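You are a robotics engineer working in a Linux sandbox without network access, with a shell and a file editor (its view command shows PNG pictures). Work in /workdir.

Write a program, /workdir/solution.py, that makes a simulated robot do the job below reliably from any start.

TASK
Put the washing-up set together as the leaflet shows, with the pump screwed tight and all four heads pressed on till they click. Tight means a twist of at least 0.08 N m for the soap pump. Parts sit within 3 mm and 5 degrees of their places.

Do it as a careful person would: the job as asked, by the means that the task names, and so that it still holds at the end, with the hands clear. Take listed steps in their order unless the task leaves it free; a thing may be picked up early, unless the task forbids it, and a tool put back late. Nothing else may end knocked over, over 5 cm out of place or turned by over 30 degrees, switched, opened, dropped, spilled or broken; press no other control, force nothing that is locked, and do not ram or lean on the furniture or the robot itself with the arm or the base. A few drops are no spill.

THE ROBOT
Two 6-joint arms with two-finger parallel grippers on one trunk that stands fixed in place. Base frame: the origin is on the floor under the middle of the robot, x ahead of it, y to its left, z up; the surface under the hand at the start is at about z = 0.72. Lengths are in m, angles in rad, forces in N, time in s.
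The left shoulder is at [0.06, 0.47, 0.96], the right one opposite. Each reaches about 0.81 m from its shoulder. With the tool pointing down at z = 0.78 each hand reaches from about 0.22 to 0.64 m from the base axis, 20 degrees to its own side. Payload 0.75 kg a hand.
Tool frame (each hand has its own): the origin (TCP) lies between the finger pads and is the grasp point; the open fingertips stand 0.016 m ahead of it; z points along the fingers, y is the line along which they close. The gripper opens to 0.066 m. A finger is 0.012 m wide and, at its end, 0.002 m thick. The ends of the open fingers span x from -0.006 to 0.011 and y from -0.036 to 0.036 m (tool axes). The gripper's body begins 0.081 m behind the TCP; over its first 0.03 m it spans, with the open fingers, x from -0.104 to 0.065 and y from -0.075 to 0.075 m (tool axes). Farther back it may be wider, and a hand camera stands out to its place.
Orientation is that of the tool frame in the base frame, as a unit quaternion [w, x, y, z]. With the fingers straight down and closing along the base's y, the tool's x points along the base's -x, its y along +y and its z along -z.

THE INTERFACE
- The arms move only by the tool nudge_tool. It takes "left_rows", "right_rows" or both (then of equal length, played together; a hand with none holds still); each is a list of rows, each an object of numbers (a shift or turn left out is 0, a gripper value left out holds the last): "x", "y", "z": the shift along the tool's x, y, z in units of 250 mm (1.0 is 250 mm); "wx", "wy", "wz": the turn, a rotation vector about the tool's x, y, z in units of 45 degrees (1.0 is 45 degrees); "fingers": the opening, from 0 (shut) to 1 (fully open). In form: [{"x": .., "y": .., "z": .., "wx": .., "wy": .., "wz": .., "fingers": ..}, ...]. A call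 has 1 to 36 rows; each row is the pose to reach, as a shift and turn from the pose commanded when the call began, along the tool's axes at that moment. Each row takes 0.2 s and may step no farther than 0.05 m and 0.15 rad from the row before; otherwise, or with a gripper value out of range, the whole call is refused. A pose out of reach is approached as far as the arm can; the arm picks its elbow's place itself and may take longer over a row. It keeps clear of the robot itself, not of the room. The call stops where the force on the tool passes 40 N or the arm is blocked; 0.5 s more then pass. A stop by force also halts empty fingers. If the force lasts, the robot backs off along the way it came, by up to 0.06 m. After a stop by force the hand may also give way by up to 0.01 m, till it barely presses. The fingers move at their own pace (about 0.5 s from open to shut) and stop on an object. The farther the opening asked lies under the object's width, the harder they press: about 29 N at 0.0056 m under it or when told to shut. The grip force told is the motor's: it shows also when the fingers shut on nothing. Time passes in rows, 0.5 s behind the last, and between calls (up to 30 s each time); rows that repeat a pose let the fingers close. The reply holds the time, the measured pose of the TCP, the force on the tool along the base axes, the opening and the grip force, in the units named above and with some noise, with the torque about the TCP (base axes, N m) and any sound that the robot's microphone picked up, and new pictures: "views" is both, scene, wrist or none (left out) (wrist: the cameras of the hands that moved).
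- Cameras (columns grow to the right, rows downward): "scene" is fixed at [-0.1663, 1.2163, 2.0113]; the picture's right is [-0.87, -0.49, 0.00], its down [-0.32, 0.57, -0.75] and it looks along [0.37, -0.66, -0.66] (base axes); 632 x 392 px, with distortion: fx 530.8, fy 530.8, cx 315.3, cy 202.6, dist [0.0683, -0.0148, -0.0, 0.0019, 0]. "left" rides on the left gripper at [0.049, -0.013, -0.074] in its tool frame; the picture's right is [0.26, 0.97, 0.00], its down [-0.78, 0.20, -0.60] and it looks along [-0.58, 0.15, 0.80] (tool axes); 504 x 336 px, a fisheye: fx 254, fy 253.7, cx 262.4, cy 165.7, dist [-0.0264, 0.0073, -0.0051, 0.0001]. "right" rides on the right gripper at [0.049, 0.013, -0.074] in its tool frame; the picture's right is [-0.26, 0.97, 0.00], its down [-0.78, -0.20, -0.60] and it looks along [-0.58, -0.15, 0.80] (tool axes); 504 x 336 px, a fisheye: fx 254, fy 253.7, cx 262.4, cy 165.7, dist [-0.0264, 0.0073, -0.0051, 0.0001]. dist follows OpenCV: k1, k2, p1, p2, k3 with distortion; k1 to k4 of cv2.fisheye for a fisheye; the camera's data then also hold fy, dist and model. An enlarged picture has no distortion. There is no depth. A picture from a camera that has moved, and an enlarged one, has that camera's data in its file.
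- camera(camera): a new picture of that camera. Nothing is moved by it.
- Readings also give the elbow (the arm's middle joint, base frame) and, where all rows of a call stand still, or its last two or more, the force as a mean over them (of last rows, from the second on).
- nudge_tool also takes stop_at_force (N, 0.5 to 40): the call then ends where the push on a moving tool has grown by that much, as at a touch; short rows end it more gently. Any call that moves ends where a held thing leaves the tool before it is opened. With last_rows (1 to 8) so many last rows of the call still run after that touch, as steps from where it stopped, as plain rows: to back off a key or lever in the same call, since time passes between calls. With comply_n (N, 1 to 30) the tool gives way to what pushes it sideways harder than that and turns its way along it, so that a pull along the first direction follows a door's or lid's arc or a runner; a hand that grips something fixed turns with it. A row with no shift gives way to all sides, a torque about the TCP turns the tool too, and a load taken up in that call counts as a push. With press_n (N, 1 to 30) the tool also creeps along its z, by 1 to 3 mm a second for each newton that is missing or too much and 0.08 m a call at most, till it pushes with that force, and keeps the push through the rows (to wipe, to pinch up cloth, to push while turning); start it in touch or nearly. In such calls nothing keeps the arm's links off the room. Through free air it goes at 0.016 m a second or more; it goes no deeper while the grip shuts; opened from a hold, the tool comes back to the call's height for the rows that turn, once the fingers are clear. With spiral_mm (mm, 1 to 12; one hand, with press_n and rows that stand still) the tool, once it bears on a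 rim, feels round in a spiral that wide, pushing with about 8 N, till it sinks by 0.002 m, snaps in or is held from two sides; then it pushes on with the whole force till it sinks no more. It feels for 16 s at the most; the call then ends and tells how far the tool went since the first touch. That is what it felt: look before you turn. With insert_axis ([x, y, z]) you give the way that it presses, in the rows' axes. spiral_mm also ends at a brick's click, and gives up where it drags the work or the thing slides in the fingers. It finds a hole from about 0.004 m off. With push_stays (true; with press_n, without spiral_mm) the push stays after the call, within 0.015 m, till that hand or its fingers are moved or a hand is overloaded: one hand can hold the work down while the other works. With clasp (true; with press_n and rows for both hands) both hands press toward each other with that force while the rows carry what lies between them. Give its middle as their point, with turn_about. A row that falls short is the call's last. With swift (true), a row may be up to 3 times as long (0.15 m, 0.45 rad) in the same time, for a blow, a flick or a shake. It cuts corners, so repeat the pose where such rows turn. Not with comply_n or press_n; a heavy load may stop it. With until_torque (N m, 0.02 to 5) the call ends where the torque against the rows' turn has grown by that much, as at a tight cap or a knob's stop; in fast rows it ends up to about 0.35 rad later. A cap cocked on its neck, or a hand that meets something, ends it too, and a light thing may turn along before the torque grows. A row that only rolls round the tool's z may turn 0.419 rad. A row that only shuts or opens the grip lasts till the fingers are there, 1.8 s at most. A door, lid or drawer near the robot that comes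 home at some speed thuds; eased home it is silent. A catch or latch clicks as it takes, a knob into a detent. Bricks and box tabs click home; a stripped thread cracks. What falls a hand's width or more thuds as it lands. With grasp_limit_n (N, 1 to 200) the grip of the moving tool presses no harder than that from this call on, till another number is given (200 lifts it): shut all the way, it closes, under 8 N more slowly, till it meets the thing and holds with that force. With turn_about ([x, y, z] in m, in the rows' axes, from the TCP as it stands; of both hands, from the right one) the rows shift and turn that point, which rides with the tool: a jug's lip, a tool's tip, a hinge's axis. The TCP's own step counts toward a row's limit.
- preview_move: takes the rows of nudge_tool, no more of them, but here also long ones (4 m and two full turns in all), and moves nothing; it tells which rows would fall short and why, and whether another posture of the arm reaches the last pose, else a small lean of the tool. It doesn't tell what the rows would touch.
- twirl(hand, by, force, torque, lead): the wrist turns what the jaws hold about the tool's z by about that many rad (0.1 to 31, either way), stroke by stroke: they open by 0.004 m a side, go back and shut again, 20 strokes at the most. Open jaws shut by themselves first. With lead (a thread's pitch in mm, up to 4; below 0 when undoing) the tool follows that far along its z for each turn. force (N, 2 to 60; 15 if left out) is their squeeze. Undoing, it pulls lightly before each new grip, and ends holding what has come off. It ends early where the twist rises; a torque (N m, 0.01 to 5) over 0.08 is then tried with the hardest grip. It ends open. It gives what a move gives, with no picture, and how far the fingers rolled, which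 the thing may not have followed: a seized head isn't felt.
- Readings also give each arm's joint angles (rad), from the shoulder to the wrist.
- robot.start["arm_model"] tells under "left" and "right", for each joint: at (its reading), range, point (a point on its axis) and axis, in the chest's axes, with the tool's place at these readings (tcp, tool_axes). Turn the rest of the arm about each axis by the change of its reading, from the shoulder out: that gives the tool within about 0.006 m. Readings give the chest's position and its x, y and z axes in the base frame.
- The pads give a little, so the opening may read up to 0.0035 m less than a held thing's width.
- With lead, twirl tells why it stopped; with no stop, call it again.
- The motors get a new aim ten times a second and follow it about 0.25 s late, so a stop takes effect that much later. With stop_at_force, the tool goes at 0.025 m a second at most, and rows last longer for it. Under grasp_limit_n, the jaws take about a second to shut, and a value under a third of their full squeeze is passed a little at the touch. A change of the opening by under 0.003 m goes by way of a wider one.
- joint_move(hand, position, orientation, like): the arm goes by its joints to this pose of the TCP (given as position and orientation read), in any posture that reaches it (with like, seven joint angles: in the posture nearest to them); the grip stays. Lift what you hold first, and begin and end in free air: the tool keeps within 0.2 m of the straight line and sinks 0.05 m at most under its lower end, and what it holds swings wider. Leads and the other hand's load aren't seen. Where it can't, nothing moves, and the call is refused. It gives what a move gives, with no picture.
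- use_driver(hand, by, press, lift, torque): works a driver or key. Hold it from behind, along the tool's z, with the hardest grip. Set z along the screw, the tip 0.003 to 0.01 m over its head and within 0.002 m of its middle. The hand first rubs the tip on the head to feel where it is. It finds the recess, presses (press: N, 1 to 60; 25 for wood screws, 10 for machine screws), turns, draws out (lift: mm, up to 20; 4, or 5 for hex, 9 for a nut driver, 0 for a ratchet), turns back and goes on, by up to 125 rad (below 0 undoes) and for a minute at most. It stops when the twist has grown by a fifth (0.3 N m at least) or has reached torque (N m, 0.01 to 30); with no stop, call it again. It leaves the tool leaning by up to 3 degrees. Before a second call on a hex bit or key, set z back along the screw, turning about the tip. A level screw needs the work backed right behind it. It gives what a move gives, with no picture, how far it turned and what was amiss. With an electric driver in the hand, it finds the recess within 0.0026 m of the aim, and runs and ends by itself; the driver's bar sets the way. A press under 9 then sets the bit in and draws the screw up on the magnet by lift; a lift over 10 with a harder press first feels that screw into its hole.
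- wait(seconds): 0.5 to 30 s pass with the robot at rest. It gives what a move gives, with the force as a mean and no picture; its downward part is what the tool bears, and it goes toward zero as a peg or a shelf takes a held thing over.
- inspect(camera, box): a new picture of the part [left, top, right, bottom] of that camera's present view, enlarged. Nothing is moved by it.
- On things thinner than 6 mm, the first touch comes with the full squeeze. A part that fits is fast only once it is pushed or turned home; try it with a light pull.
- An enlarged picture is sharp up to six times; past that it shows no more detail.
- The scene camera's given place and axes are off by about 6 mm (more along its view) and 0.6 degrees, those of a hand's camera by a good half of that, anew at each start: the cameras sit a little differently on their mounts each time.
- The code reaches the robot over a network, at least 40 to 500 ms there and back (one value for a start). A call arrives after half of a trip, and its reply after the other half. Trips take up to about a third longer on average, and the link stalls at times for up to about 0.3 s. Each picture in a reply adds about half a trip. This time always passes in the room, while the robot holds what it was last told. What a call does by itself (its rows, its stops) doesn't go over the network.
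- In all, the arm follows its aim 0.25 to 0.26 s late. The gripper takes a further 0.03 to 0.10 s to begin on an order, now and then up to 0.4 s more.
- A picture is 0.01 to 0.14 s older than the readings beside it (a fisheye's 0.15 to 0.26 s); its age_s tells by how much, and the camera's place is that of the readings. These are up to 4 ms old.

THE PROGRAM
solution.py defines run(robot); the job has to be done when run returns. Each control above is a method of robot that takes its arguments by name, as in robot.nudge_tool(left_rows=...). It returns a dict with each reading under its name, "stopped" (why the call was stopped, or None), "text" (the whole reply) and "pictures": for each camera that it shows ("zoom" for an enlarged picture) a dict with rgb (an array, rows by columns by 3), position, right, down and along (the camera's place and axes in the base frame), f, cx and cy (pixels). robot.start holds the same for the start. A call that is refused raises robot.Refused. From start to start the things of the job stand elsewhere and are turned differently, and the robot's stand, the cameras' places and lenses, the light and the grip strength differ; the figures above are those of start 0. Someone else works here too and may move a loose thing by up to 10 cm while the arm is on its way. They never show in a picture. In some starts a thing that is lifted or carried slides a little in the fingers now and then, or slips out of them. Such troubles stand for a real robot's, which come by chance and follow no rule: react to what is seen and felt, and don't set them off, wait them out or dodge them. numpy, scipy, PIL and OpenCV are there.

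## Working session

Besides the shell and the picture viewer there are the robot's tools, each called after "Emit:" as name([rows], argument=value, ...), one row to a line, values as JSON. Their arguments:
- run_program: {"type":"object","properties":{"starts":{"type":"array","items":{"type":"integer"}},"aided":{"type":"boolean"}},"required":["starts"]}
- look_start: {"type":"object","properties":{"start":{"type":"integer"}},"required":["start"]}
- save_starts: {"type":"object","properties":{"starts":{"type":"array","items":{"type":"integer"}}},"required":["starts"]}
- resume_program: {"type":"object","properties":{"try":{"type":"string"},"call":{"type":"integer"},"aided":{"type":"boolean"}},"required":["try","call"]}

Start 0 reads:
time_s: 0.0
left_position: [0.3761, 0.1804, 1.0139]
left_orientation: [-0.005, 0.001, 1.0, 0.004]
left_wrist_force: [-0.4, 0.2, 0.3]
left_moment: [0.01, -0.01, -0.01]
left_gripper_width: 0.066
left_grasp_force: 0.1
left_joint angles: [0.742, 0.251, 0.0, 1.395, 0.0, 1.51, 0.738]
left_elbow: [0.1581, 0.381, 1.2359]
right_position: [0.3352, -0.1086, 1.0142]
right_orientation: [-0.004, -0.002, 1.0, -0.006]
right_wrist_force: [0.8, -1.2, 0.4]
right_moment: [-0.01, 0.03, 0.02]
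right_gripper_width: 0.066
right_grasp_force: 0.0
right_joint angles: [0.92, 0.346, 0.0, 1.253, 0.0, 1.56, 0.915]
right_elbow: [0.1561, -0.3451, 1.2222]
chest position: [0.0, 0.0002, 0.96]
chest axes: [[1.0, 0.0, 0.0], [0.0, 1.0, 0.0], [0.0, 0.0, 1.0]]
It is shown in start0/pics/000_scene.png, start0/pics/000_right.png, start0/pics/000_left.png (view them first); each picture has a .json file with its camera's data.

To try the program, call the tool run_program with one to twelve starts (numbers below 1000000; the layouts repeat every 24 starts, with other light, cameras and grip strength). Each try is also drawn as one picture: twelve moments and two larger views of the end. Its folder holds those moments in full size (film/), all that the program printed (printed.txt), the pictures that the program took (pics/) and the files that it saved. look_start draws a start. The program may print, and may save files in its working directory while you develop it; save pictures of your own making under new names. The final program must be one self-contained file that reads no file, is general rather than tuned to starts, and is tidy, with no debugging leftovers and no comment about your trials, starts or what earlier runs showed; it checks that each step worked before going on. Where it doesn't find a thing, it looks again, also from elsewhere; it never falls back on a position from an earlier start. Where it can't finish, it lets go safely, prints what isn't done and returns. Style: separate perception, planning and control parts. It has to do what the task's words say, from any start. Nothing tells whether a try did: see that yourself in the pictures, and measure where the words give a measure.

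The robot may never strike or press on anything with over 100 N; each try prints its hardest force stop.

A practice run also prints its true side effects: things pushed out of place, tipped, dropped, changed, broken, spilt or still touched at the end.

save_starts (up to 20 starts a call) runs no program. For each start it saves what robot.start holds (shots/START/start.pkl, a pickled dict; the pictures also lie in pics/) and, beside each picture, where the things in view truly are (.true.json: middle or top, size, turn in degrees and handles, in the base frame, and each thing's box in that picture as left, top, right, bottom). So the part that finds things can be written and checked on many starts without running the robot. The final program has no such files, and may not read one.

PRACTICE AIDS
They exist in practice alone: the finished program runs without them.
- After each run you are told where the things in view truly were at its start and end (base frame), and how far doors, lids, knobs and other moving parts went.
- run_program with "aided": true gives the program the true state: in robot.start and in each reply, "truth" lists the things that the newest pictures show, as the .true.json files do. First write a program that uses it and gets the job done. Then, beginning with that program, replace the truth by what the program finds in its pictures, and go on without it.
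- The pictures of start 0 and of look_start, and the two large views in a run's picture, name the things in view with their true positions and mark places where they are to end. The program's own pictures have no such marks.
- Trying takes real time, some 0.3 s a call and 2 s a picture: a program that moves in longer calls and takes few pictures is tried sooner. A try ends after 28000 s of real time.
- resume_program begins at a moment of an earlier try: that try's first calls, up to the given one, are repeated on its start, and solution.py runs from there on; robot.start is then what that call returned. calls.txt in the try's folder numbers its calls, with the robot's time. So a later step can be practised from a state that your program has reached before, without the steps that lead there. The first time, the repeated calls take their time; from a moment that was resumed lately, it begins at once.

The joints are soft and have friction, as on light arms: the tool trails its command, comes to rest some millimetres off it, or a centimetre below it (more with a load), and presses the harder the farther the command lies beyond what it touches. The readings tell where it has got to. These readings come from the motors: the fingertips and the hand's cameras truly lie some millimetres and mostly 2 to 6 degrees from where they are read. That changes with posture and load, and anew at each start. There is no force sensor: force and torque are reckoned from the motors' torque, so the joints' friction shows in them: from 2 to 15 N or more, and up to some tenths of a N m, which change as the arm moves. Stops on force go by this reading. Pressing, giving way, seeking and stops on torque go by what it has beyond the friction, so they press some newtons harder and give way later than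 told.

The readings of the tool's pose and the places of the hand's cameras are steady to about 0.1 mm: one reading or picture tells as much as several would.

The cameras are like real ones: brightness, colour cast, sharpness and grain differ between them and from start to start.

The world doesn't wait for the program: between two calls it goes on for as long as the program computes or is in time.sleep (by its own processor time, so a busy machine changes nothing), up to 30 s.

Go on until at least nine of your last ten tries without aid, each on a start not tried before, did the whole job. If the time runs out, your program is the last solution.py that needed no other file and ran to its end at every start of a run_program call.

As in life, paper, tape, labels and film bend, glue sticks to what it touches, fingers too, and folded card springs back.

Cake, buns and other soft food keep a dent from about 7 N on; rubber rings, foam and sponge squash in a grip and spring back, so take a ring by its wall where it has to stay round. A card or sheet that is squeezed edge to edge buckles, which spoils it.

```bash
cd /workdir; ls -laR . | head -60; cat start0/pics/*.json; nproc; free -g; python3 -V; pip list 2>/dev/null
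```

```text
.:
total 16
drwxr-xr-x  4 agent agent 4096 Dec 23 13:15 .
drwxr-xr-x 22 root  root  4096 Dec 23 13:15 ..
drwxr-xr-x  2 agent agent 4096 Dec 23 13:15 pics
drwxr-xr-x  3 agent agent 4096 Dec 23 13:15 start0

./pics:
total 8
drwxr-xr-x 2 agent agent 4096 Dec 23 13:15 .
drwxr-xr-x 4 agent agent 4096 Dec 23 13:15 ..

./start0:
total 12
drwxr-xr-x 3 agent agent 4096 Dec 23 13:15 .
drwxr-xr-x 4 agent agent 4096 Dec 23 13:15 ..
drwxr-xr-x 2 agent agent 4096 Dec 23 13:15 pics

./start0/pics:
total 864
drwxr-xr-x 2 agent agent   4096 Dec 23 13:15 .
drwxr-xr-x 3 agent agent   4096 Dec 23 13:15 ..
-rw-r--r-- 1 agent agent    274 Jan  1  1970 000_left.json
-rw-r--r-- 1 agent agent 259286 Jan  1  1970 000_left.png
-rw-r--r-- 1 agent agent    276 Jan  1  1970 000_right.json
-rw-r--r-- 1 agent agent 247611 Jan  1  1970 000_right.png
-rw-r--r-- 1 agent agent    270 Jan  1  1970 000_scene.json
-rw-r--r-- 1 agent agent 351528 Jan  1  1970 000_scene.png
{"position": [0.3295, 0.1671, 1.088], "right": [-0.2535, 0.9673, 0.0114], "down": [0.7819, 0.1979, 0.5912], "along": [0.5695, 0.1587, -0.8065], "f": 254.0, "cx": 262.4, "cy": 165.7, "fy": 253.7, "dist": [-0.0264, 0.0073, -0.0051, 0.0001], "model": "fisheye", "age_s": 0.176}{"position": [0.2861, -0.096, 1.0882], "right": [0.2528, 0.9674, -0.0156], "down": [0.7822, -0.1948, 0.5917], "along": [0.5693, -0.1617, -0.806], "f": 254.0, "cx": 262.4, "cy": 165.7, "fy": 253.7, "dist": [-0.0264, 0.0073, -0.0051, 0.0001], "model": "fisheye", "age_s": 0.243}{"position": [-0.1663, 1.2163, 2.0113], "right": [-0.8738, -0.4863, 0.0], "down": [-0.32, 0.575, -0.753], "along": [0.3662, -0.658, -0.658], "f": 530.8, "cx": 315.3, "cy": 202.6, "fy": 530.8, "dist": [0.0683, -0.0148, -0.0, 0.0019, 0], "model": "radial", "age_s": 0.029}2
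               total        used        free      shared  buff/cache   available
Mem:               3           0           3           0           0           3
Swap:              0           0           0
Python 3.13.15
```

View /workdir/start0/pics/000_scene.png

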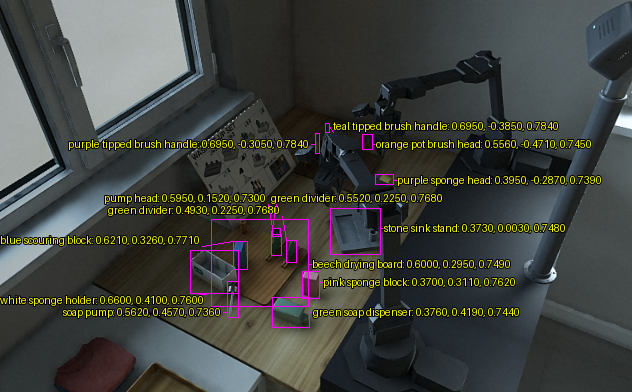

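View /workdir/start0/pics/000_right.png

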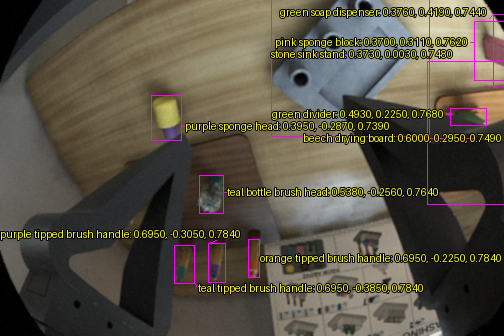

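View /workdir/start0/pics/000_left.png

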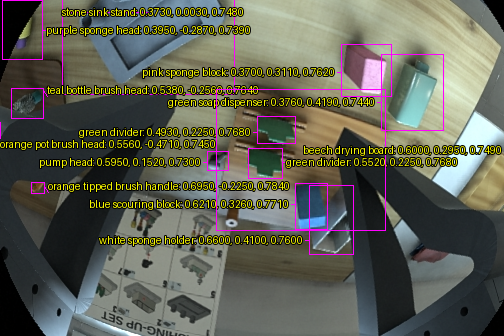

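Emit:
save_starts(starts=[0,1,2,3,4,5,6,7,8,9,10,11,12,13,14,15,16,17,18,19])

```text
shots/0: start.pkl, pics/000_scene.true.json, pics/000_right.true.json, pics/000_left.true.json
shots/1: start.pkl, pics/000_scene.true.json, pics/000_right.true.json, pics/000_left.true.json
shots/2: start.pkl, pics/000_scene.true.json, pics/000_right.true.json, pics/000_left.true.json
shots/3: start.pkl, pics/000_scene.true.json, pics/000_right.true.json, pics/000_left.true.json
shots/4: start.pkl, pics/000_scene.true.json, pics/000_right.true.json, pics/000_left.true.json
shots/5: start.pkl, pics/000_scene.true.json, pics/000_right.true.json, pics/000_left.true.json
shots/6: start.pkl, pics/000_scene.true.json, pics/000_right.true.json, pics/000_left.true.json
shots/7: start.pkl, pics/000_scene.true.json, pics/000_right.true.json, pics/000_left.true.json
shots/8: start.pkl, pics/000_scene.true.json, pics/000_right.true.json, pics/000_left.true.json
shots/9: start.pkl, pics/000_scene.true.json, pics/000_right.true.json, pics/000_left.true.json
shots/10: start.pkl, pics/000_scene.true.json, pics/000_right.true.json, pics/000_left.true.json
shots/11: start.pkl, pics/000_scene.true.json, pics/000_right.true.json, pics/000_left.true.json
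shots/12: start.pkl, pics/000_scene.true.json, pics/000_right.true.json, pics/000_left.true.json
shots/13: start.pkl, pics/000_scene.true.json, pics/000_right.true.json, pics/000_left.true.json
shots/14: start.pkl, pics/000_scene.true.json, pics/000_right.true.json, pics/000_left.true.json
shots/15: start.pkl, pics/000_scene.true.json, pics/000_right.true.json, pics/000_left.true.json
shots/16: start.pkl, pics/000_scene.true.json, pics/000_right.true.json, pics/000_left.true.json
shots/17: start.pkl, pics/000_scene.true.json, pics/000_right.true.json, pics/000_left.true.json
shots/18: start.pkl, pics/000_scene.true.json, pics/000_right.true.json, pics/000_left.true.json
shots/19: start.pkl, pics/000_scene.true.json, pics/000_right.true.json, pics/000_left.true.json
```

Emit:
look_start(start=0)

```text
time_s: 0.0
left_position: [0.3761, 0.1804, 1.0139]
left_orientation: [-0.005, 0.001, 1.0, 0.004]
left_wrist_force: [-0.4, 0.2, 0.3]
left_moment: [0.01, -0.01, -0.01]
left_gripper_width: 0.066
left_grasp_force: 0.1
left_joint angles: [0.742, 0.251, 0.0, 1.395, 0.0, 1.51, 0.738]
left_elbow: [0.1581, 0.381, 1.2359]
right_position: [0.3352, -0.1086, 1.0142]
right_orientation: [-0.004, -0.002, 1.0, -0.006]
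right_wrist_force: [0.8, -1.2, 0.4]
right_moment: [-0.01, 0.03, 0.02]
right_gripper_width: 0.066
right_grasp_force: 0.0
right_joint angles: [0.92, 0.346, 0.0, 1.253, 0.0, 1.56, 0.915]
right_elbow: [0.1561, -0.3451, 1.2222]
chest position: [0.0, 0.0002, 0.96]
chest axes: [[1.0, 0.0, 0.0], [0.0, 1.0, 0.0], [0.0, 0.0, 1.0]]
pictures: runs/002_start0/pics/000_scene.png, runs/002_start0/pics/000_right.png, runs/002_start0/pics/000_left.png
```

```bash
cd /workdir; ls -R shots/0 runs; cat shots/0/pics/000_scene.true.json; echo; python3 -c "
import pickle
d=pickle.load(open('shots/0/start.pkl','rb'))
for k,v in d.items():
    if k!='pictures': print(k,v)
for k,v in d['pictures'].items(): print(k,{a:b for a,b in v.items() if a!='rgb'})
import cv2,scipy,numpy,PIL
print(cv2.__version__,scipy.__version__,numpy.__version__,PIL.__version__)
"; python3 -c "help('modules')" 2>/dev/null | tail -80; which gcc g++ cc clang; lscpu | head -40
```

```text
runs:
002_start0

runs/002_start0:
pics

runs/002_start0/pics:
000_left.json
000_left.png
000_right.json
000_right.png
000_scene.json
000_scene.png

shots/0:
pics
start.pkl

shots/0/pics:
000_left.json
000_left.png
000_left.true.json
000_right.json
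000_right.png
000_right.true.json
000_scene.json
000_scene.png
000_scene.true.json
{"time_s": 0.0, "things": [{"name": "stone sink stand", "centre": [0.373, 0.003, 0.748], "size": [0.2, 0.14, 0.055], "yaw": 129.0, "tilt": 0, "foot_top_z": [0.72, 0.775], "box": [330, 208, 380, 254]}, {"name": "white sponge holder", "centre": [0.66, 0.41, 0.76], "size": [0.136, 0.06, 0.062], "yaw": 174.0, "tilt": 0, "foot_top_z": [0.729, 0.791], "box": [190, 250, 238, 293]}, {"name": "green divider", "centre": [0.493, 0.225, 0.768], "size": [0.053, 0.003, 0.078], "yaw": -90.0, "tilt": 4, "foot_top_z": [0.729, 0.807], "box": [286, 240, 296, 262]}, {"name": "green divider", "centre": [0.552, 0.225, 0.768], "size": [0.053, 0.003, 0.078], "yaw": -90.0, "tilt": 4, "foot_top_z": [0.729, 0.807], "box": [271, 234, 281, 255]}, {"name": "green soap dispenser", "centre": [0.376, 0.419, 0.744], "size": [0.048, 0.048, 0.101], "yaw": 6.0, "tilt": 90, "foot_top_z": [0.72, 0.768], "box": [272, 297, 309, 327]}, {"name": "pink sponge block", "centre": [0.37, 0.311, 0.762], "size": [0.029, 0.046, 0.085], "yaw": 104.0, "tilt": 0, "foot_top_z": [0.72, 0.805], "box": [302, 271, 319, 298]}, {"name": "blue scouring block", "centre": [0.621, 0.326, 0.771], "size": [0.029, 0.046, 0.085], "yaw": 25.0, "tilt": 0, "foot_top_z": [0.729, 0.814], "box": [233, 241, 247, 269]}, {"name": "teal tipped brush handle", "centre": [0.695, -0.385, 0.784], "size": [0.018, 0.018, 0.111], "yaw": -90.0, "tilt": 0, "foot_top_z": [0.729, 0.84], "box": [325, 123, 329, 132]}, {"name": "orange tipped brush handle", "centre": [0.695, -0.225, 0.784], "size": [0.018, 0.018, 0.111], "yaw": -90.0, "tilt": 0, "foot_top_z": [0.729, 0.84]}, {"name": "purple tipped brush handle", "centre": [0.695, -0.305, 0.784], "size": [0.018, 0.018, 0.111], "yaw":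 -90.0, "tilt": 0, "foot_top_z": [0.729, 0.84], "box": [315, 133, 319, 153]}, {"name": "soap pump", "centre": [0.562, 0.457, 0.736], "size": [0.031, 0.031, 0.115], "yaw": 17.0, "tilt": 76, "foot_top_z": [0.701, 0.771], "box": [227, 281, 238, 317]}, {"name": "pump head", "centre": [0.595, 0.152, 0.73], "size": [0.022, 0.043, 0.02], "yaw": -121.0, "tilt": 0, "foot_top_z": [0.72, 0.74], "box": [272, 228, 280, 236]}, {"name": "teal bottle brush head", "centre": [0.538, -0.256, 0.764], "size": [0.036, 0.036, 0.07], "yaw": 35.0, "tilt": 0, "foot_top_z": [0.729, 0.799]}, {"name": "orange pot brush head", "centre": [0.556, -0.471, 0.745], "size": [0.046, 0.046, 0.051], "yaw": 179.0, "tilt": 0, "foot_top_z": [0.72, 0.771], "box": [362, 134, 372, 149]}, {"name": "purple sponge head", "centre": [0.395, -0.287, 0.739], "size": [0.038, 0.038, 0.066], "yaw": 77.0, "tilt": 91, "foot_top_z": [0.715, 0.763], "box": [375, 174, 393, 184]}, {"name": "beech drying board", "centre": [0.6, 0.295, 0.749], "size": [0.26, 0.28, 0.059], "yaw": -90.0, "tilt": 0, "foot_top_z": [0.72, 0.779], "box": [211, 219, 308, 306]}]}
stopped None
text time_s: 0.0
left_position: [0.3761, 0.1804, 1.0139]
left_orientation: [-0.005, 0.001, 1.0, 0.004]
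left_wrist_force: [-0.4, 0.2, 0.3]
left_moment: [0.01, -0.01, -0.01]
left_gripper_width: 0.066
left_grasp_force: 0.1
left_joint angles: [0.742, 0.251, 0.0, 1.395, 0.0, 1.51, 0.738]
left_elbow: [0.1581, 0.381, 1.2359]
right_position: [0.3352, -0.1086, 1.0142]
right_orientation: [-0.004, -0.002, 1.0, -0.006]
right_wrist_force: [0.8, -1.2, 0.4]
right_moment: [-0.01, 0.03, 0.02]
right_gripper_width: 0.066
right_grasp_force: 0.0
right_joint angles: [0.92, 0.346, 0.0, 1.253, 0.0, 1.56, 0.915]
right_elbow: [0.1561, -0.3451, 1.2222]
chest position: [0.0, 0.0002, 0.96]
chest axes: [[1.0, 0.0, 0.0], [0.0, 1.0, 0.0], [0.0, 0.0, 1.0]]
time_s 0.0
left_position [0.3761, 0.1804, 1.0139]
left_orientation [-0.005, 0.001, 1.0, 0.004]
left_wrist_force [-0.4, 0.2, 0.3]
left_moment [0.01, -0.01, -0.01]
left_gripper_width 0.066
left_grasp_force 0.1
left_joint angles [0.742, 0.251, 0.0, 1.395, 0.0, 1.51, 0.738]
left_elbow [0.1581, 0.381, 1.2359]
right_position [0.3352, -0.1086, 1.0142]
right_orientation [-0.004, -0.002, 1.0, -0.006]
right_wrist_force [0.8, -1.2, 0.4]
right_moment [-0.01, 0.03, 0.02]
right_gripper_width 0.066
right_grasp_force 0.0
right_joint angles [0.92, 0.346, 0.0, 1.253, 0.0, 1.56, 0.915]
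right_elbow [0.1561, -0.3451, 1.2222]
chest position [0.0, 0.0002, 0.96]
chest axes [[1.0, 0.0, 0.0], [0.0, 1.0, 0.0], [0.0, 0.0, 1.0]]
arm_model {'left': {'at': [0.74124, 0.25115, 0.0, 1.39417, 0.0, 1.51023, 0.73862], 'range': [[-3.05433, 3.05433], [-1.81514, 1.22173], [0.0, 0.0], [0.03491, 3.10669], [-3.05433, 3.05433], [-1.8326, 2.19911], [-3.05433, 3.05433]], 'point': [[0.06, 0.47, -0.048], [0.06, 0.47, 0.0], [0.06, 0.47, 0.0], [0.1575, 0.3807, 0.2758], [0.3047, 0.246, 0.2609], [0.3782, 0.1787, 0.2534], [0.3772, 0.1797, 0.1487]], 'axis': [[0.0, 0.0, -1.0], [0.6752, 0.7376, 0.0], [0.0, 0.0, 0.0], [0.6752, 0.7376, 0.0], [-0.7356, 0.6733, 0.0745], [0.6752, 0.7376, 0.0001], [0.0102, -0.0095, 0.9999]], 'slides': [False, False, False, False, False, False, False], 'tcp': [0.3763, 0.1806, 0.0537], 'tool_axes': [[-1.0, 0.0017, 0.0094], [0.0018, 1.0, 0.0094], [-0.0094, 0.0095, -0.9999]]}, 'right': {'at': [0.91996, 0.34575, 0.0, 1.25262, 0.00017, 1.5598, 0.91525], 'range': [[-3.05433, 3.05433], [-1.81514, 1.22173], [0.0, 0.0], [0.03491, 3.10669], [-3.05433, 3.05433], [-1.8326, 2.19911], [-3.05433, 3.05433]], 'point': [[0.06, -0.47, -0.0481], [0.06, -0.47, 0.0], [0.06, -0.47, 0.0], [0.1555, -0.3445, 0.2621], [0.2767, -0.1855, 0.2566], [0.3372, -0.1059, 0.2538], [0.3362, -0.1073, 0.1491]], 'axis': [[0.0, 0.0, 1.0], [-0.7956, 0.6058, 0.0], [0.0, 0.0, 0.0], [-0.7956, 0.6058, 0.0], [0.6056, 0.7953, -0.0275], [-0.7956, 0.6058, 0.0002], [-0.0102, -0.0131, -0.9999]], 'slides': [False, False, False, False, False, False, False], 'tcp': [0.3353, -0.1086, 0.0541], 'tool_axes': [[-0.9999, -0.0039, 0.0095], [-0.0041, 0.9999, -0.013], [-0.0094, -0.0131, -0.9999]]}}
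scene {'position': array([-0.1663,  1.2163,  2.0113]), 'right': array([-0.8738, -0.4863,  0.    ]), 'down': array([-0.32 ,  0.575, -0.753]), 'along': array([ 0.3662, -0.658 , -0.658 ]), 'f': 530.8, 'cx': 315.3, 'cy': 202.6, 'fy': 530.8, 'dist': array([ 0.0683, -0.0148, -0.    ,  0.0019,  0.    ]), 'model': 'radial', 'age_s': 0.029}
right {'position': array([ 0.2861, -0.096 ,  1.0882]), 'right': array([ 0.2528,  0.9674, -0.0156]), 'down': array([ 0.7822, -0.1948,  0.5917]), 'along': array([ 0.5693, -0.1617, -0.806 ]), 'f': 254.0, 'cx': 262.4, 'cy': 165.7, 'fy': 253.7, 'dist': array([-0.0264,  0.0073, -0.0051,  0.0001]), 'model': 'fisheye', 'age_s': 0.243}
left {'position': array([0.3295, 0.1671, 1.088 ]), 'right': array([-0.2535,  0.9673,  0.0114]), 'down': array([0.7819, 0.1979, 0.5912]), 'along': array([ 0.5695,  0.1587, -0.8065]), 'f': 254.0, 'cx': 262.4, 'cy': 165.7, 'fy': 253.7, 'dist': array([-0.0264,  0.0073, -0.0051,  0.0001]), 'model': 'fisheye', 'age_s': 0.176}
4.12.0 1.16.1 2.3.5 12.3.0
__future__          _string             fileinput           resource
__hello__           _strptime           fnmatch             rlcompleter
__phello__          _struct             fractions           robot_link
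_abc                _suggestions        fsspec              runpy
_aix_support        _symtable           ftplib              sched
_android_support    _sysconfig          functools           scipy
_apple_support      _sysconfigdata__linux_x86_64-linux-gnu gc                  secrets
_ast                _testbuffer         genericpath         select
_asyncio            _testcapi           getopt              selectors
_bisect             _testclinic         getpass             shelve
_blake2             _testclinic_limited gettext             shlex
_bz2                _testexternalinspection glfw                shutil
_codecs             _testimportmultiple glob                signal
_codecs_cn          _testinternalcapi   graphlib            site
_codecs_hk          _testlimitedcapi    grp                 smtplib
_codecs_iso2022     _testmultiphase     gzip                socket
_codecs_jp          _testsinglephase    hashlib             socketserver
_codecs_kr          _thread             heapq               sqlite3
_codecs_tw          _threading_local    hmac                sre_compile
_collections        _tokenize           html                sre_constants
_collections_abc    _tracemalloc        http                sre_parse
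_colorize           _typing             idlelib             ssl
_compat_pickle      _uuid               imaplib             stat
_compression        _warnings           importlib           statistics
_contextvars        _weakref            importlib_resources string
_csv                _weakrefset         inspect             stringprep
_ctypes             _xxtestfuzz         io                  struct
_ctypes_test        _zoneinfo           ipaddress           subprocess
_curses             abc                 itertools           symtable
_curses_panel       absl                json                sys
_datetime           antigravity         keyword             sysconfig
_dbm                argparse            linecache           syslog
_decimal            array               locale              tabnanny
_elementtree        ast                 logging             tarfile
_functools          asyncio             lzma                tempfile
_gdbm               atexit              mailbox             termios
_hashlib            base64              marshal             test
_heapq              bdb                 math                textwrap
_imp                binascii            mimetypes           this
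_interpchannels     bisect              mmap                threading
_interpqueues       builtins            modulefinder        time
_interpreters       bz2                 mujoco              timeit
_io                 cProfile            multiprocessing     tkinter
_ios_support        calendar            netrc               token
_json               cmath               ntpath              tokenize
_locale             cmd                 nturl2path          tomllib
_lsprof             code                numbers             trace
_lzma               codecs              numpy               traceback
_markupbase         codeop              opcode              tracemalloc
_md5                collections         operator            tty
_multibytecodec     colorsys            optparse            turtle
_multiprocessing    compileall          os                  turtledemo
_opcode             concurrent          pathlib             types
_opcode_metadata    configparser        pdb                 typing
_operator           contextlib          pickle              typing_extensions
_osx_support        contextvars         pickletools         unicodedata
_pickle             copy                pkgutil             unittest
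_posixshmem         copyreg             platform            urllib
_posixsubprocess    csv                 plistlib            uuid
_py_abc             ctypes              poplib              venv
_pydatetime         curses              posix               warnings
_pydecimal          cv2                 posixpath           wave
_pyio               dataclasses         pprint              weakref
_pylong             datetime            profile             webbrowser
_pyrepl             dbm                 pstats              wsgiref
_queue              decimal             pty                 xml
_random             difflib             pwd                 xmlrpc
_sha1               dis                 py_compile          xxlimited
_sha2               doctest             pyclbr              xxlimited_35
_sha3               email               pydoc               xxsubtype
_signal             encodings           pydoc_data          zipapp
_sitebuiltins       ensurepip           pyexpat             zipfile
_socket             enum                queue               zipimport
_sqlite3            errno               quopri              zipp
_sre                etils               random              zlib
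_ssl                faulthandler        re                  zoneinfo

Enter any module name to get more help.  Or, type "modules spam" to search
for modules whose name or summary contain the string "spam".
which: no gcc in (/usr/local/sbin:/usr/local/bin:/usr/sbin:/usr/bin:/sbin:/bin)
which: no g++ in (/usr/local/sbin:/usr/local/bin:/usr/sbin:/usr/bin:/sbin:/bin)
which: no cc in (/usr/local/sbin:/usr/local/bin:/usr/sbin:/usr/bin:/sbin:/bin)
which: no clang in (/usr/local/sbin:/usr/local/bin:/usr/sbin:/usr/bin:/sbin:/bin)
bash: lscpu: command not found
```

```bash
cd /workdir; mkdir -p tmp; cat > tmp/mont.py <<'E'
import sys,cv2,numpy as np
def mont(files,out,cols=2,scale=1.0,label=True):
    ims=[]
    for f in files:
        im=cv2.imread(f) if isinstance(f,str) else f
        im=cv2.resize(im,None,fx=scale,fy=scale,interpolation=cv2.INTER_CUBIC if scale>1 else cv2.INTER_AREA)
        if label and isinstance(f,str): cv2.putText(im,f[-34:],(3,12),0,0.4,(0,255,255),1)
        ims.append(im)
    h=max(i.shape[0] for i in ims);w=max(i.shape[1] for i in ims)
    rows=(len(ims)+cols-1)//cols
    M=np.zeros((rows*h,cols*w,3),np.uint8)
    for k,i in enumerate(ims):
        M[k//cols*h:k//cols*h+i.shape[0],k%cols*w:k%cols*w+i.shape[1]]=i
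    cv2.imwrite(out,M)
if __name__=='__main__':
    mont(sys.argv[4:],sys.argv[1],int(sys.argv[2]),float(sys.argv[3]))
E
python3 tmp/mont.py tmp/a.png 3 1 shots/{0,1,2,3}/pics/000_{scene,left,right}.png
python3 - <<'E'
import json
for s in range(0,6):
    T={}
    for c in ['scene','left','right']:
        for t in json.load(open(f'/workdir/shots/{s}/pics/000_{c}.true.json'))['things']:
            T[(t['name'],tuple(t['centre']))]=t
    print('--',s)
    for t in T.values(): print(t['name'],t['centre'],t['size'],t['yaw'],t['tilt'],{k:v for k,v in t.items() if k not in('name','centre','size','yaw','tilt','box','foot_top_z')} or '')
E
```

```text
-- 0
stone sink stand [0.373, 0.003, 0.748] [0.2, 0.14, 0.055] 129.0 0 
white sponge holder [0.66, 0.41, 0.76] [0.136, 0.06, 0.062] 174.0 0 
green divider [0.493, 0.225, 0.768] [0.053, 0.003, 0.078] -90.0 4 
green divider [0.552, 0.225, 0.768] [0.053, 0.003, 0.078] -90.0 4 
green soap dispenser [0.376, 0.419, 0.744] [0.048, 0.048, 0.101] 6.0 90 
pink sponge block [0.37, 0.311, 0.762] [0.029, 0.046, 0.085] 104.0 0 
blue scouring block [0.621, 0.326, 0.771] [0.029, 0.046, 0.085] 25.0 0 
teal tipped brush handle [0.695, -0.385, 0.784] [0.018, 0.018, 0.111] -90.0 0 
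orange tipped brush handle [0.695, -0.225, 0.784] [0.018, 0.018, 0.111] -90.0 0 
purple tipped brush handle [0.695, -0.305, 0.784] [0.018, 0.018, 0.111] -90.0 0 
soap pump [0.562, 0.457, 0.736] [0.031, 0.031, 0.115] 17.0 76 
pump head [0.595, 0.152, 0.73] [0.022, 0.043, 0.02] -121.0 0 
teal bottle brush head [0.538, -0.256, 0.764] [0.036, 0.036, 0.07] 35.0 0 
orange pot brush head [0.556, -0.471, 0.745] [0.046, 0.046, 0.051] 179.0 0 
purple sponge head [0.395, -0.287, 0.739] [0.038, 0.038, 0.066] 77.0 91 
beech drying board [0.6, 0.295, 0.749] [0.26, 0.28, 0.059] -90.0 0 
-- 1
stone sink stand [0.36, -0.04, 0.748] [0.2, 0.14, 0.055] -4.0 0 
white sponge holder [0.699, 0.277, 0.759] [0.136, 0.06, 0.062] 176.0 7 
green divider [0.443, 0.125, 0.768] [0.053, 0.003, 0.078] -90.0 4 
green divider [0.502, 0.125, 0.768] [0.053, 0.003, 0.078] -90.0 4 
green soap dispenser [0.545, 0.24, 0.779] [0.048, 0.048, 0.101] -23.0 0 
pink sponge block [0.529, -0.007, 0.762] [0.029, 0.046, 0.085] -120.0 0 
blue scouring block [0.559, 0.382, 0.734] [0.029, 0.046, 0.085] -103.0 90 
teal tipped brush handle [0.645, -0.485, 0.784] [0.018, 0.018, 0.111] -90.0 0 
orange tipped brush handle [0.645, -0.325, 0.784] [0.018, 0.018, 0.111] -90.0 0 
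purple tipped brush handle [0.645, -0.405, 0.784] [0.018, 0.018, 0.111] -90.0 0 
soap pump [0.665, 0.136, 0.743] [0.031, 0.031, 0.115] -176.0 88 
pump head [0.576, 0.154, 0.739] [0.022, 0.043, 0.02] -113.0 0 
teal bottle brush head [0.743, -0.418, 0.755] [0.036, 0.036, 0.07] -105.0 0 
orange pot brush head [0.491, -0.17, 0.745] [0.046, 0.046, 0.051] -38.0 0 
purple sponge head [0.639, -0.095, 0.753] [0.038, 0.038, 0.066] 39.0 0 
beech drying board [0.55, 0.195, 0.749] [0.26, 0.28, 0.059] -90.0 0 
-- 2
stone sink stand [0.539, -0.121, 0.748] [0.2, 0.14, 0.055] 70.0 0 
white sponge holder [0.565, 0.104, 0.76] [0.136, 0.06, 0.062] 102.0 0 
green divider [0.443, 0.125, 0.768] [0.053, 0.003, 0.078] -90.0 4 
green divider [0.502, 0.125, 0.768] [0.053, 0.003, 0.078] -90.0 4 
green soap dispenser [0.377, 0.22, 0.775] [0.048, 0.048, 0.101] -141.0 10 
pink sponge block [0.481, 0.25, 0.771] [0.029, 0.046, 0.085] -147.0 0 
blue scouring block [0.386, 0.357, 0.762] [0.029, 0.046, 0.085] 125.0 0 
teal tipped brush handle [0.645, -0.485, 0.784] [0.018, 0.018, 0.111] -90.0 0 
orange tipped brush handle [0.645, -0.325, 0.784] [0.018, 0.018, 0.111] -90.0 0 
purple tipped brush handle [0.645, -0.405, 0.784] [0.018, 0.018, 0.111] -90.0 0 
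soap pump [0.701, 0.306, 0.735] [0.031, 0.031, 0.115] 162.0 90 
pump head [0.549, 0.346, 0.729] [0.022, 0.043, 0.02] -162.0 29 
teal bottle brush head [0.451, -0.326, 0.764] [0.036, 0.036, 0.07] -17.0 0 
orange pot brush head [0.639, -0.635, 0.745] [0.046, 0.046, 0.051] -109.0 180 
purple sponge head [0.421, -0.438, 0.762] [0.038, 0.038, 0.066] -180.0 0 
walnut drying board [0.55, -0.405, 0.737] [0.26, 0.28, 0.034] -90.0 0 
-- 3
stone sink stand [0.547, -0.008, 0.748] [0.2, 0.14, 0.055] -54.0 0 
white sponge holder [0.714, 0.305, 0.758] [0.136, 0.06, 0.062] -45.0 6 
green divider [0.443, 0.225, 0.768] [0.053, 0.003, 0.078] -90.0 4 
green divider [0.502, 0.225, 0.768] [0.053, 0.003, 0.078] -90.0 4 
green soap dispenser [0.293, 0.174, 0.77] [0.048, 0.048, 0.101] -110.0 0 
pink sponge block [0.326, 0.266, 0.743] [0.029, 0.046, 0.085] 84.0 90 
blue scouring block [0.343, 0.419, 0.734] [0.029, 0.046, 0.085] 15.0 90 
teal tipped brush handle [0.645, -0.385, 0.784] [0.018, 0.018, 0.111] -90.0 0 
orange tipped brush handle [0.645, -0.225, 0.784] [0.018, 0.018, 0.111] -90.0 0 
purple tipped brush handle [0.645, -0.305, 0.784] [0.018, 0.018, 0.111] -90.0 0 
soap pump [0.414, 0.333, 0.743] [0.031, 0.031, 0.115] 120.0 88 
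pump head [0.548, 0.462, 0.73] [0.022, 0.043, 0.02] 70.0 0 
teal bottle brush head [0.381, -0.135, 0.755] [0.036, 0.036, 0.07] 5.0 0 
orange pot brush head [0.466, -0.299, 0.754] [0.046, 0.046, 0.051] 111.0 0 
purple sponge head [0.395, -0.249, 0.753] [0.038, 0.038, 0.066] 129.0 0 
beech drying board [0.55, 0.295, 0.749] [0.26, 0.28, 0.059] -90.0 0 
-- 4
stone sink stand [0.548, -0.111, 0.748] [0.2, 0.14, 0.055] 90.0 0 
white sponge holder [0.684, 0.244, 0.76] [0.136, 0.06, 0.062] -113.0 0 
green divider [0.442, 0.125, 0.768] [0.053, 0.003, 0.078] -90.0 4 
green divider [0.502, 0.125, 0.768] [0.053, 0.003, 0.078] -90.0 4 
green soap dispenser [0.585, 0.085, 0.779] [0.048, 0.048, 0.101] 68.0 0 
pink sponge block [0.426, -0.067, 0.762] [0.029, 0.046, 0.085] 79.0 0 
blue scouring block [0.312, 0.294, 0.762] [0.029, 0.046, 0.085] -41.0 0 
teal tipped brush handle [0.645, -0.485, 0.784] [0.018, 0.018, 0.111] -90.0 0 
orange tipped brush handle [0.645, -0.325, 0.784] [0.018, 0.018, 0.111] -90.0 0 
purple tipped brush handle [0.645, -0.405, 0.784] [0.018, 0.018, 0.111] -90.0 0 
soap pump [0.482, 0.209, 0.744] [0.031, 0.031, 0.115] -57.0 90 
pump head [0.653, -0.095, 0.73] [0.022, 0.043, 0.02] -168.0 0 
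teal bottle brush head [0.772, -0.344, 0.738] [0.036, 0.036, 0.07] 102.0 90 
orange pot brush head [0.497, -0.344, 0.754] [0.046, 0.046, 0.051] 139.0 0 
purple sponge head [0.347, -0.056, 0.753] [0.038, 0.038, 0.066] -20.0 0 
walnut drying board [0.55, -0.405, 0.737] [0.26, 0.28, 0.034] -90.0 0 
-- 5
stone sink stand [0.562, -0.031, 0.748] [0.2, 0.14, 0.055] -66.0 0 
white sponge holder [0.623, 0.421, 0.76] [0.136, 0.06, 0.062] 97.0 0 
green divider [0.442, 0.225, 0.768] [0.053, 0.003, 0.078] -90.0 4 
green divider [0.502, 0.225, 0.768] [0.053, 0.003, 0.078] -90.0 4 
green soap dispenser [0.358, 0.101, 0.77] [0.048, 0.048, 0.101] -80.0 0 
pink sponge block [0.364, 0.181, 0.762] [0.029, 0.046, 0.085] -80.0 0 
blue scouring block [0.363, 0.376, 0.734] [0.029, 0.046, 0.085] -66.0 90 
teal tipped brush handle [0.645, -0.385, 0.784] [0.018, 0.018, 0.111] -90.0 0 
orange tipped brush handle [0.645, -0.225, 0.784] [0.018, 0.018, 0.111] -90.0 0 
purple tipped brush handle [0.645, -0.305, 0.784] [0.018, 0.018, 0.111] -90.0 0 
soap pump [0.37, 0.03, 0.735] [0.031, 0.031, 0.115] -32.0 90 
pump head [0.544, 0.135, 0.73] [0.022, 0.043, 0.02] 1.0 0 
teal bottle brush head [0.348, -0.076, 0.755] [0.036, 0.036, 0.07] -43.0 0 
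orange pot brush head [0.457, -0.252, 0.754] [0.046, 0.046, 0.051] -153.0 0 
purple sponge head [0.586, -0.362, 0.762] [0.038, 0.038, 0.066] -4.0 0 
walnut drying board [0.55, -0.305, 0.737] [0.26, 0.28, 0.034] -90.0 0 
```

View /workdir/tmp/a.png

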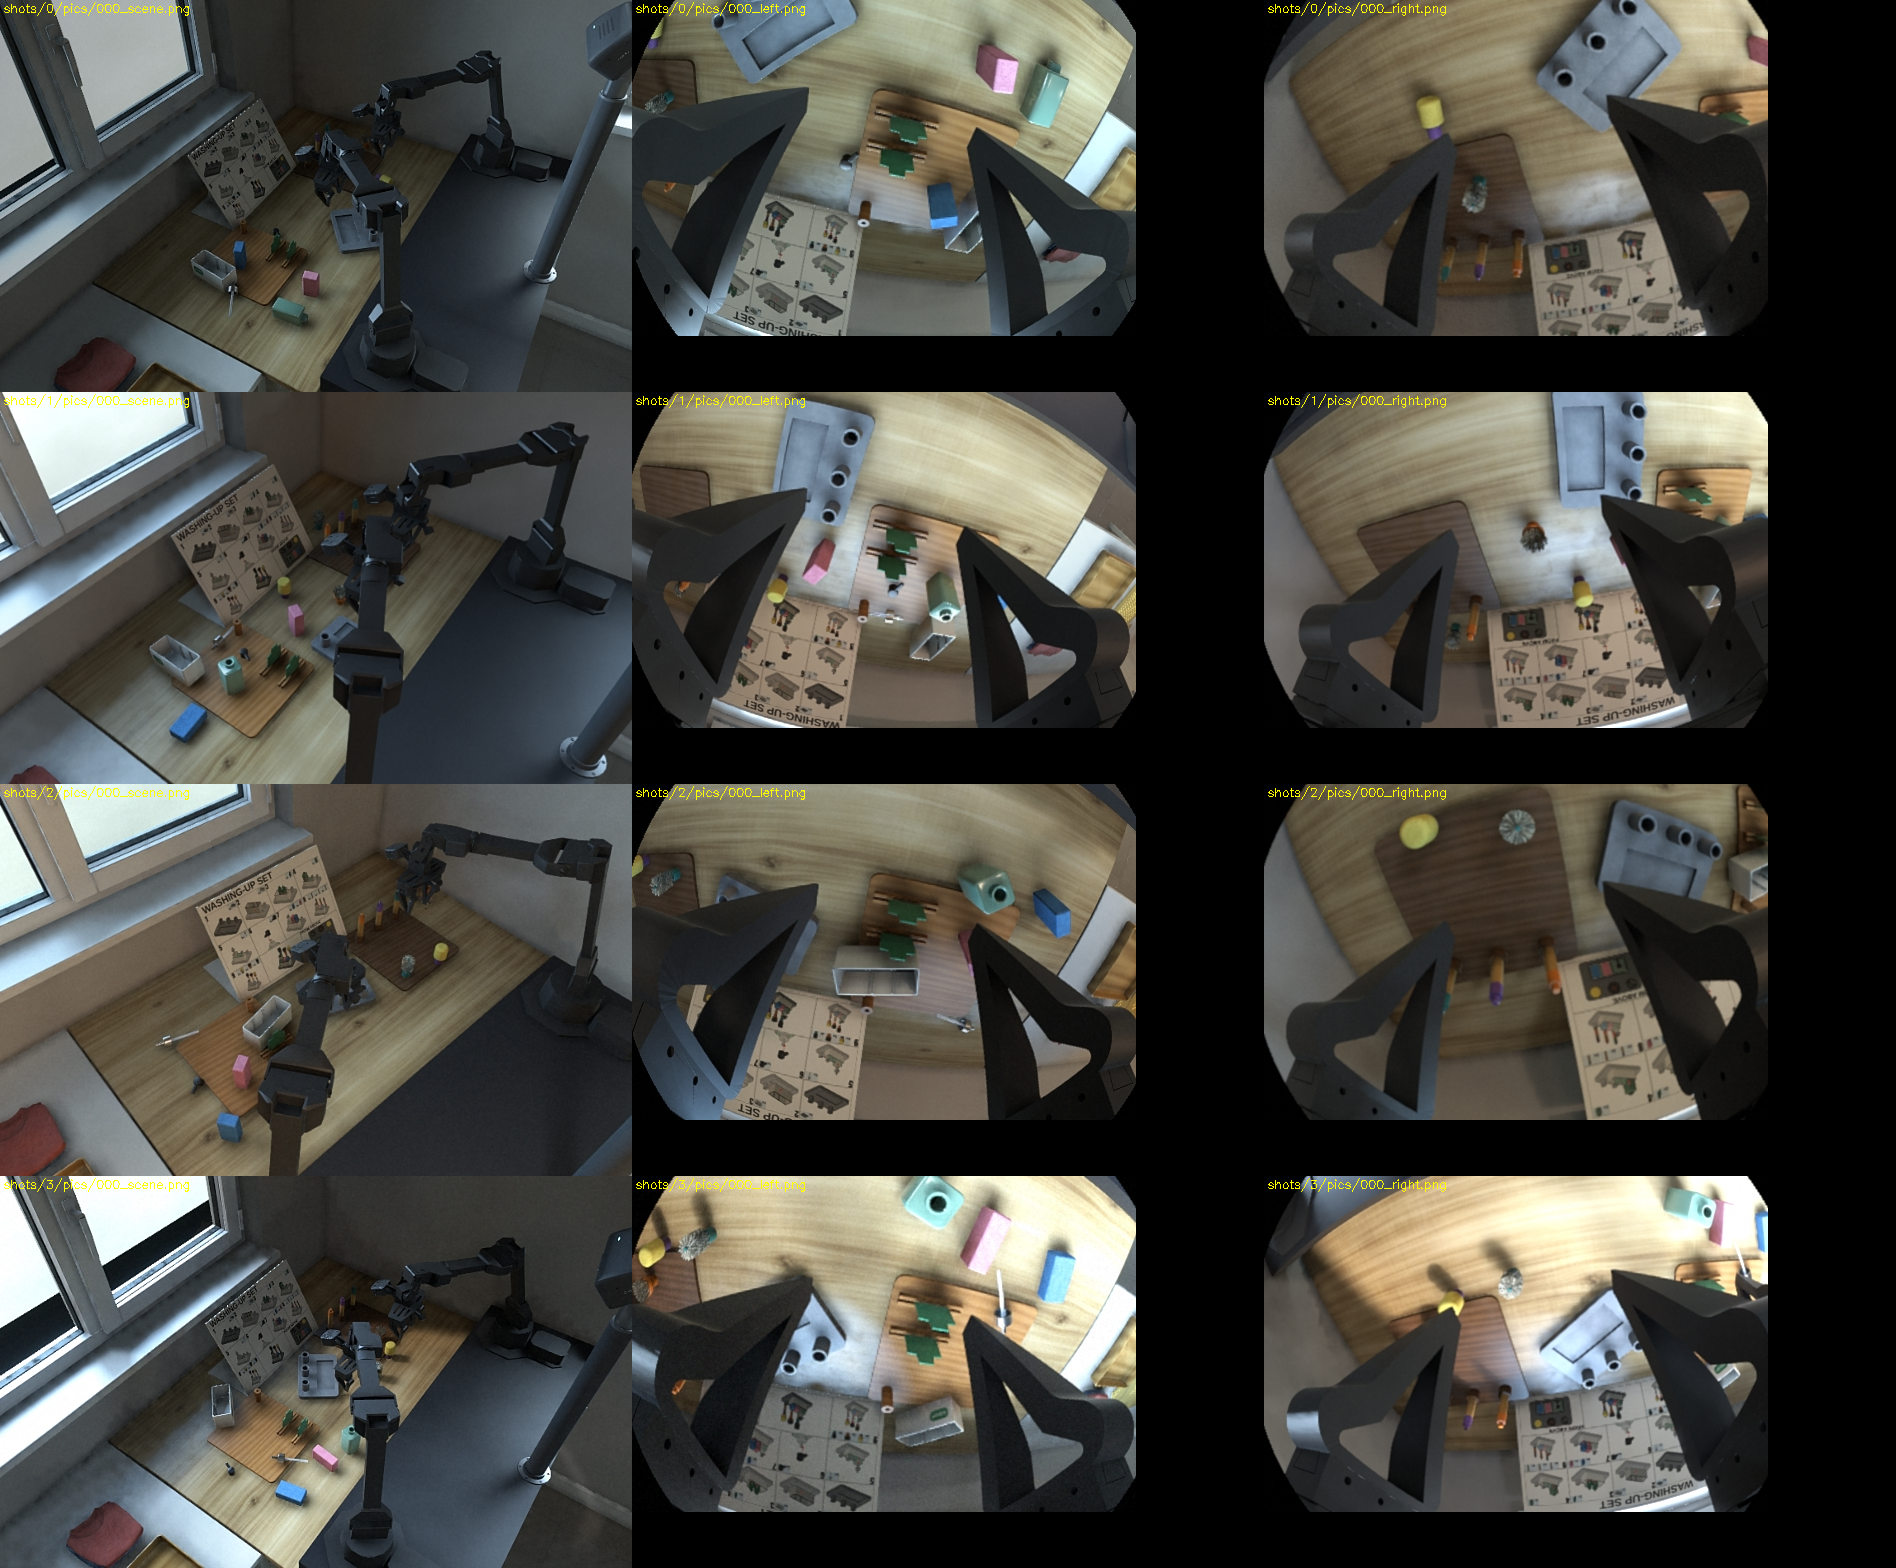

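```bash
cd /workdir; cat > solution.py <<'E'
import numpy as np
from scipy.spatial.transform import Rotation as R
def rot(q): return R.from_quat([q[1],q[2],q[3],q[0]]).as_matrix()
def quat(M):
    q=R.from_matrix(M).as_quat(); return [q[3],q[0],q[1],q[2]]
def run(robot):
    r=robot.inspect(camera='scene',box=[180,50,360,220]); print(r['text'])
    D=np.diag([-1.,1,-1])
    M=R.from_euler('y',-20,degrees=True).as_matrix()@D
    r=robot.joint_move(hand='right',position=[0.58,-0.09,0.98],orientation=quat(M)); print(r['text'])
    r=robot.camera(camera='right'); print(r['text'])
    M=R.from_euler('y',-40,degrees=True).as_matrix()@D
    r=robot.joint_move(hand='right',position=[0.58,-0.09,0.98],orientation=quat(M)); print(r['text'])
    r=robot.camera(camera='right'); print(r['text'])
    r=robot.inspect(camera='right',box=[100,0,420,220]); print(r['text'],{k:v for k,v in r['pictures']['zoom'].items() if k!='rgb'},r['pictures']['zoom']['rgb'].shape)
E
```

```text
(no output)
```

Emit:
run_program(starts=[2], aided=true)

```text
start 2: the program crashed; ended at 0 s after 2 calls; force stops 0; side effects: none; picture: runs/003_start2/film.png
truly, at the start (base frame, m): stone sink stand middle [0.539, -0.121, 0.748], turned 70.0 degrees; white sponge holder middle [0.565, 0.104, 0.76], turned 102.0 degrees; green divider middle [0.443, 0.125, 0.768], turned -90.0 degrees; green divider middle [0.502, 0.125, 0.768], turned -90.0 degrees; green soap dispenser middle [0.377, 0.22, 0.775], turned -141.0 degrees; pink sponge block middle [0.481, 0.25, 0.771], turned -147.0 degrees; blue scouring block middle [0.386, 0.357, 0.762], turned 125.0 degrees; teal tipped brush handle middle [0.645, -0.485, 0.784], turned -90.0 degrees; orange tipped brush handle middle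 [0.645, -0.325, 0.784], turned -90.0 degrees; purple tipped brush handle middle [0.645, -0.405, 0.784], turned -90.0 degrees; soap pump middle [0.701, 0.306, 0.735], turned 162.0 degrees; pump head middle [0.549, 0.346, 0.729], turned -162.0 degrees; teal bottle brush head middle [0.451, -0.326, 0.764], turned -17.0 degrees; orange pot brush head middle [0.639, -0.635, 0.745], turned -109.0 degrees; purple sponge head middle [0.421, -0.438, 0.762], turned -180.0 degrees; walnut drying board middle [0.55, -0.405, 0.737], turned -90.0 degrees
truly, at the end (base frame, m): stone sink stand middle [0.539, -0.121, 0.748], turned 70.0 degrees; white sponge holder middle [0.565, 0.104, 0.76], turned 102.0 degrees; green divider middle [0.443, 0.125, 0.768], turned -90.0 degrees; green divider middle [0.502, 0.125, 0.768], turned -90.0 degrees; green soap dispenser middle [0.377, 0.22, 0.775], turned -141.0 degrees; pink sponge block middle [0.481, 0.25, 0.771], turned -147.0 degrees; blue scouring block middle [0.386, 0.357, 0.762], turned 125.0 degrees; teal tipped brush handle middle [0.645, -0.485, 0.784], turned -90.0 degrees; orange tipped brush handle middle [0.645, -0.325, 0.784], turned -90.0 degrees; purple tipped brush handle middle [0.645, -0.405, 0.784], turned -90.0 degrees; soap pump middle [0.701, 0.306, 0.735], turned 162.0 degrees; pump head middle [0.549, 0.346, 0.729], turned -162.0 degrees; teal bottle brush head middle [0.451, -0.326, 0.764], turned -17.0 degrees; orange pot brush head middle [0.639, -0.635, 0.745], turned -109.0 degrees; purple sponge head middle [0.421, -0.438, 0.762], turned -180.0 degrees; walnut drying board middle [0.55, -0.405, 0.737], turned -90.0 degrees
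2.30 times; it has an f, cx and cy of its own
Traceback (most recent call last):
  File "solution.py", line 10, in run
    r=robot.joint_move(hand='right',position=[0.58,-0.09,0.98],orientation=quat(M)); print(r['text'])
Refused: it found no way there; nothing moved
```

```bash
cd /workdir; ls -R runs/003_start2 | head -40; cat runs/003_start2/printed.txt runs/003_start2/calls.txt; cat runs/003_start2/pics/*zoom*.json | head -c 1500
```

```text
runs/003_start2:
calls.txt
film
film.png
pics
printed.txt
solution.py

runs/003_start2/film:
00_0s.png
01_0s.png
02_0s.png
03_0s.png
04_0s.png
05_0s.png
06_0s.png
07_0s.png
08_0s.png
09_0s.png
10_0s.png
11_0s.png

runs/003_start2/pics:
000_left.json
000_left.png
000_right.json
000_right.png
000_scene.json
000_scene.png
001_zoom.json
001_zoom.png
2.30 times; it has an f, cx and cy of its own
Traceback (most recent call last):
  File "solution.py", line 10, in run
    r=robot.joint_move(hand='right',position=[0.58,-0.09,0.98],orientation=quat(M)); print(r['text'])
Refused: it found no way there; nothing moved
1 0.1 s inspect
{"position": [-0.1534, 0.5856, 1.9255], "right": [-0.6624, -0.7492, 0.0], "down": [-0.5738, 0.5074, -0.6429], "along": [0.4816, -0.4258, -0.766], "f": 1222.1, "cx": 419.8, "cy": 349.3, "age_s": 0.046}
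```

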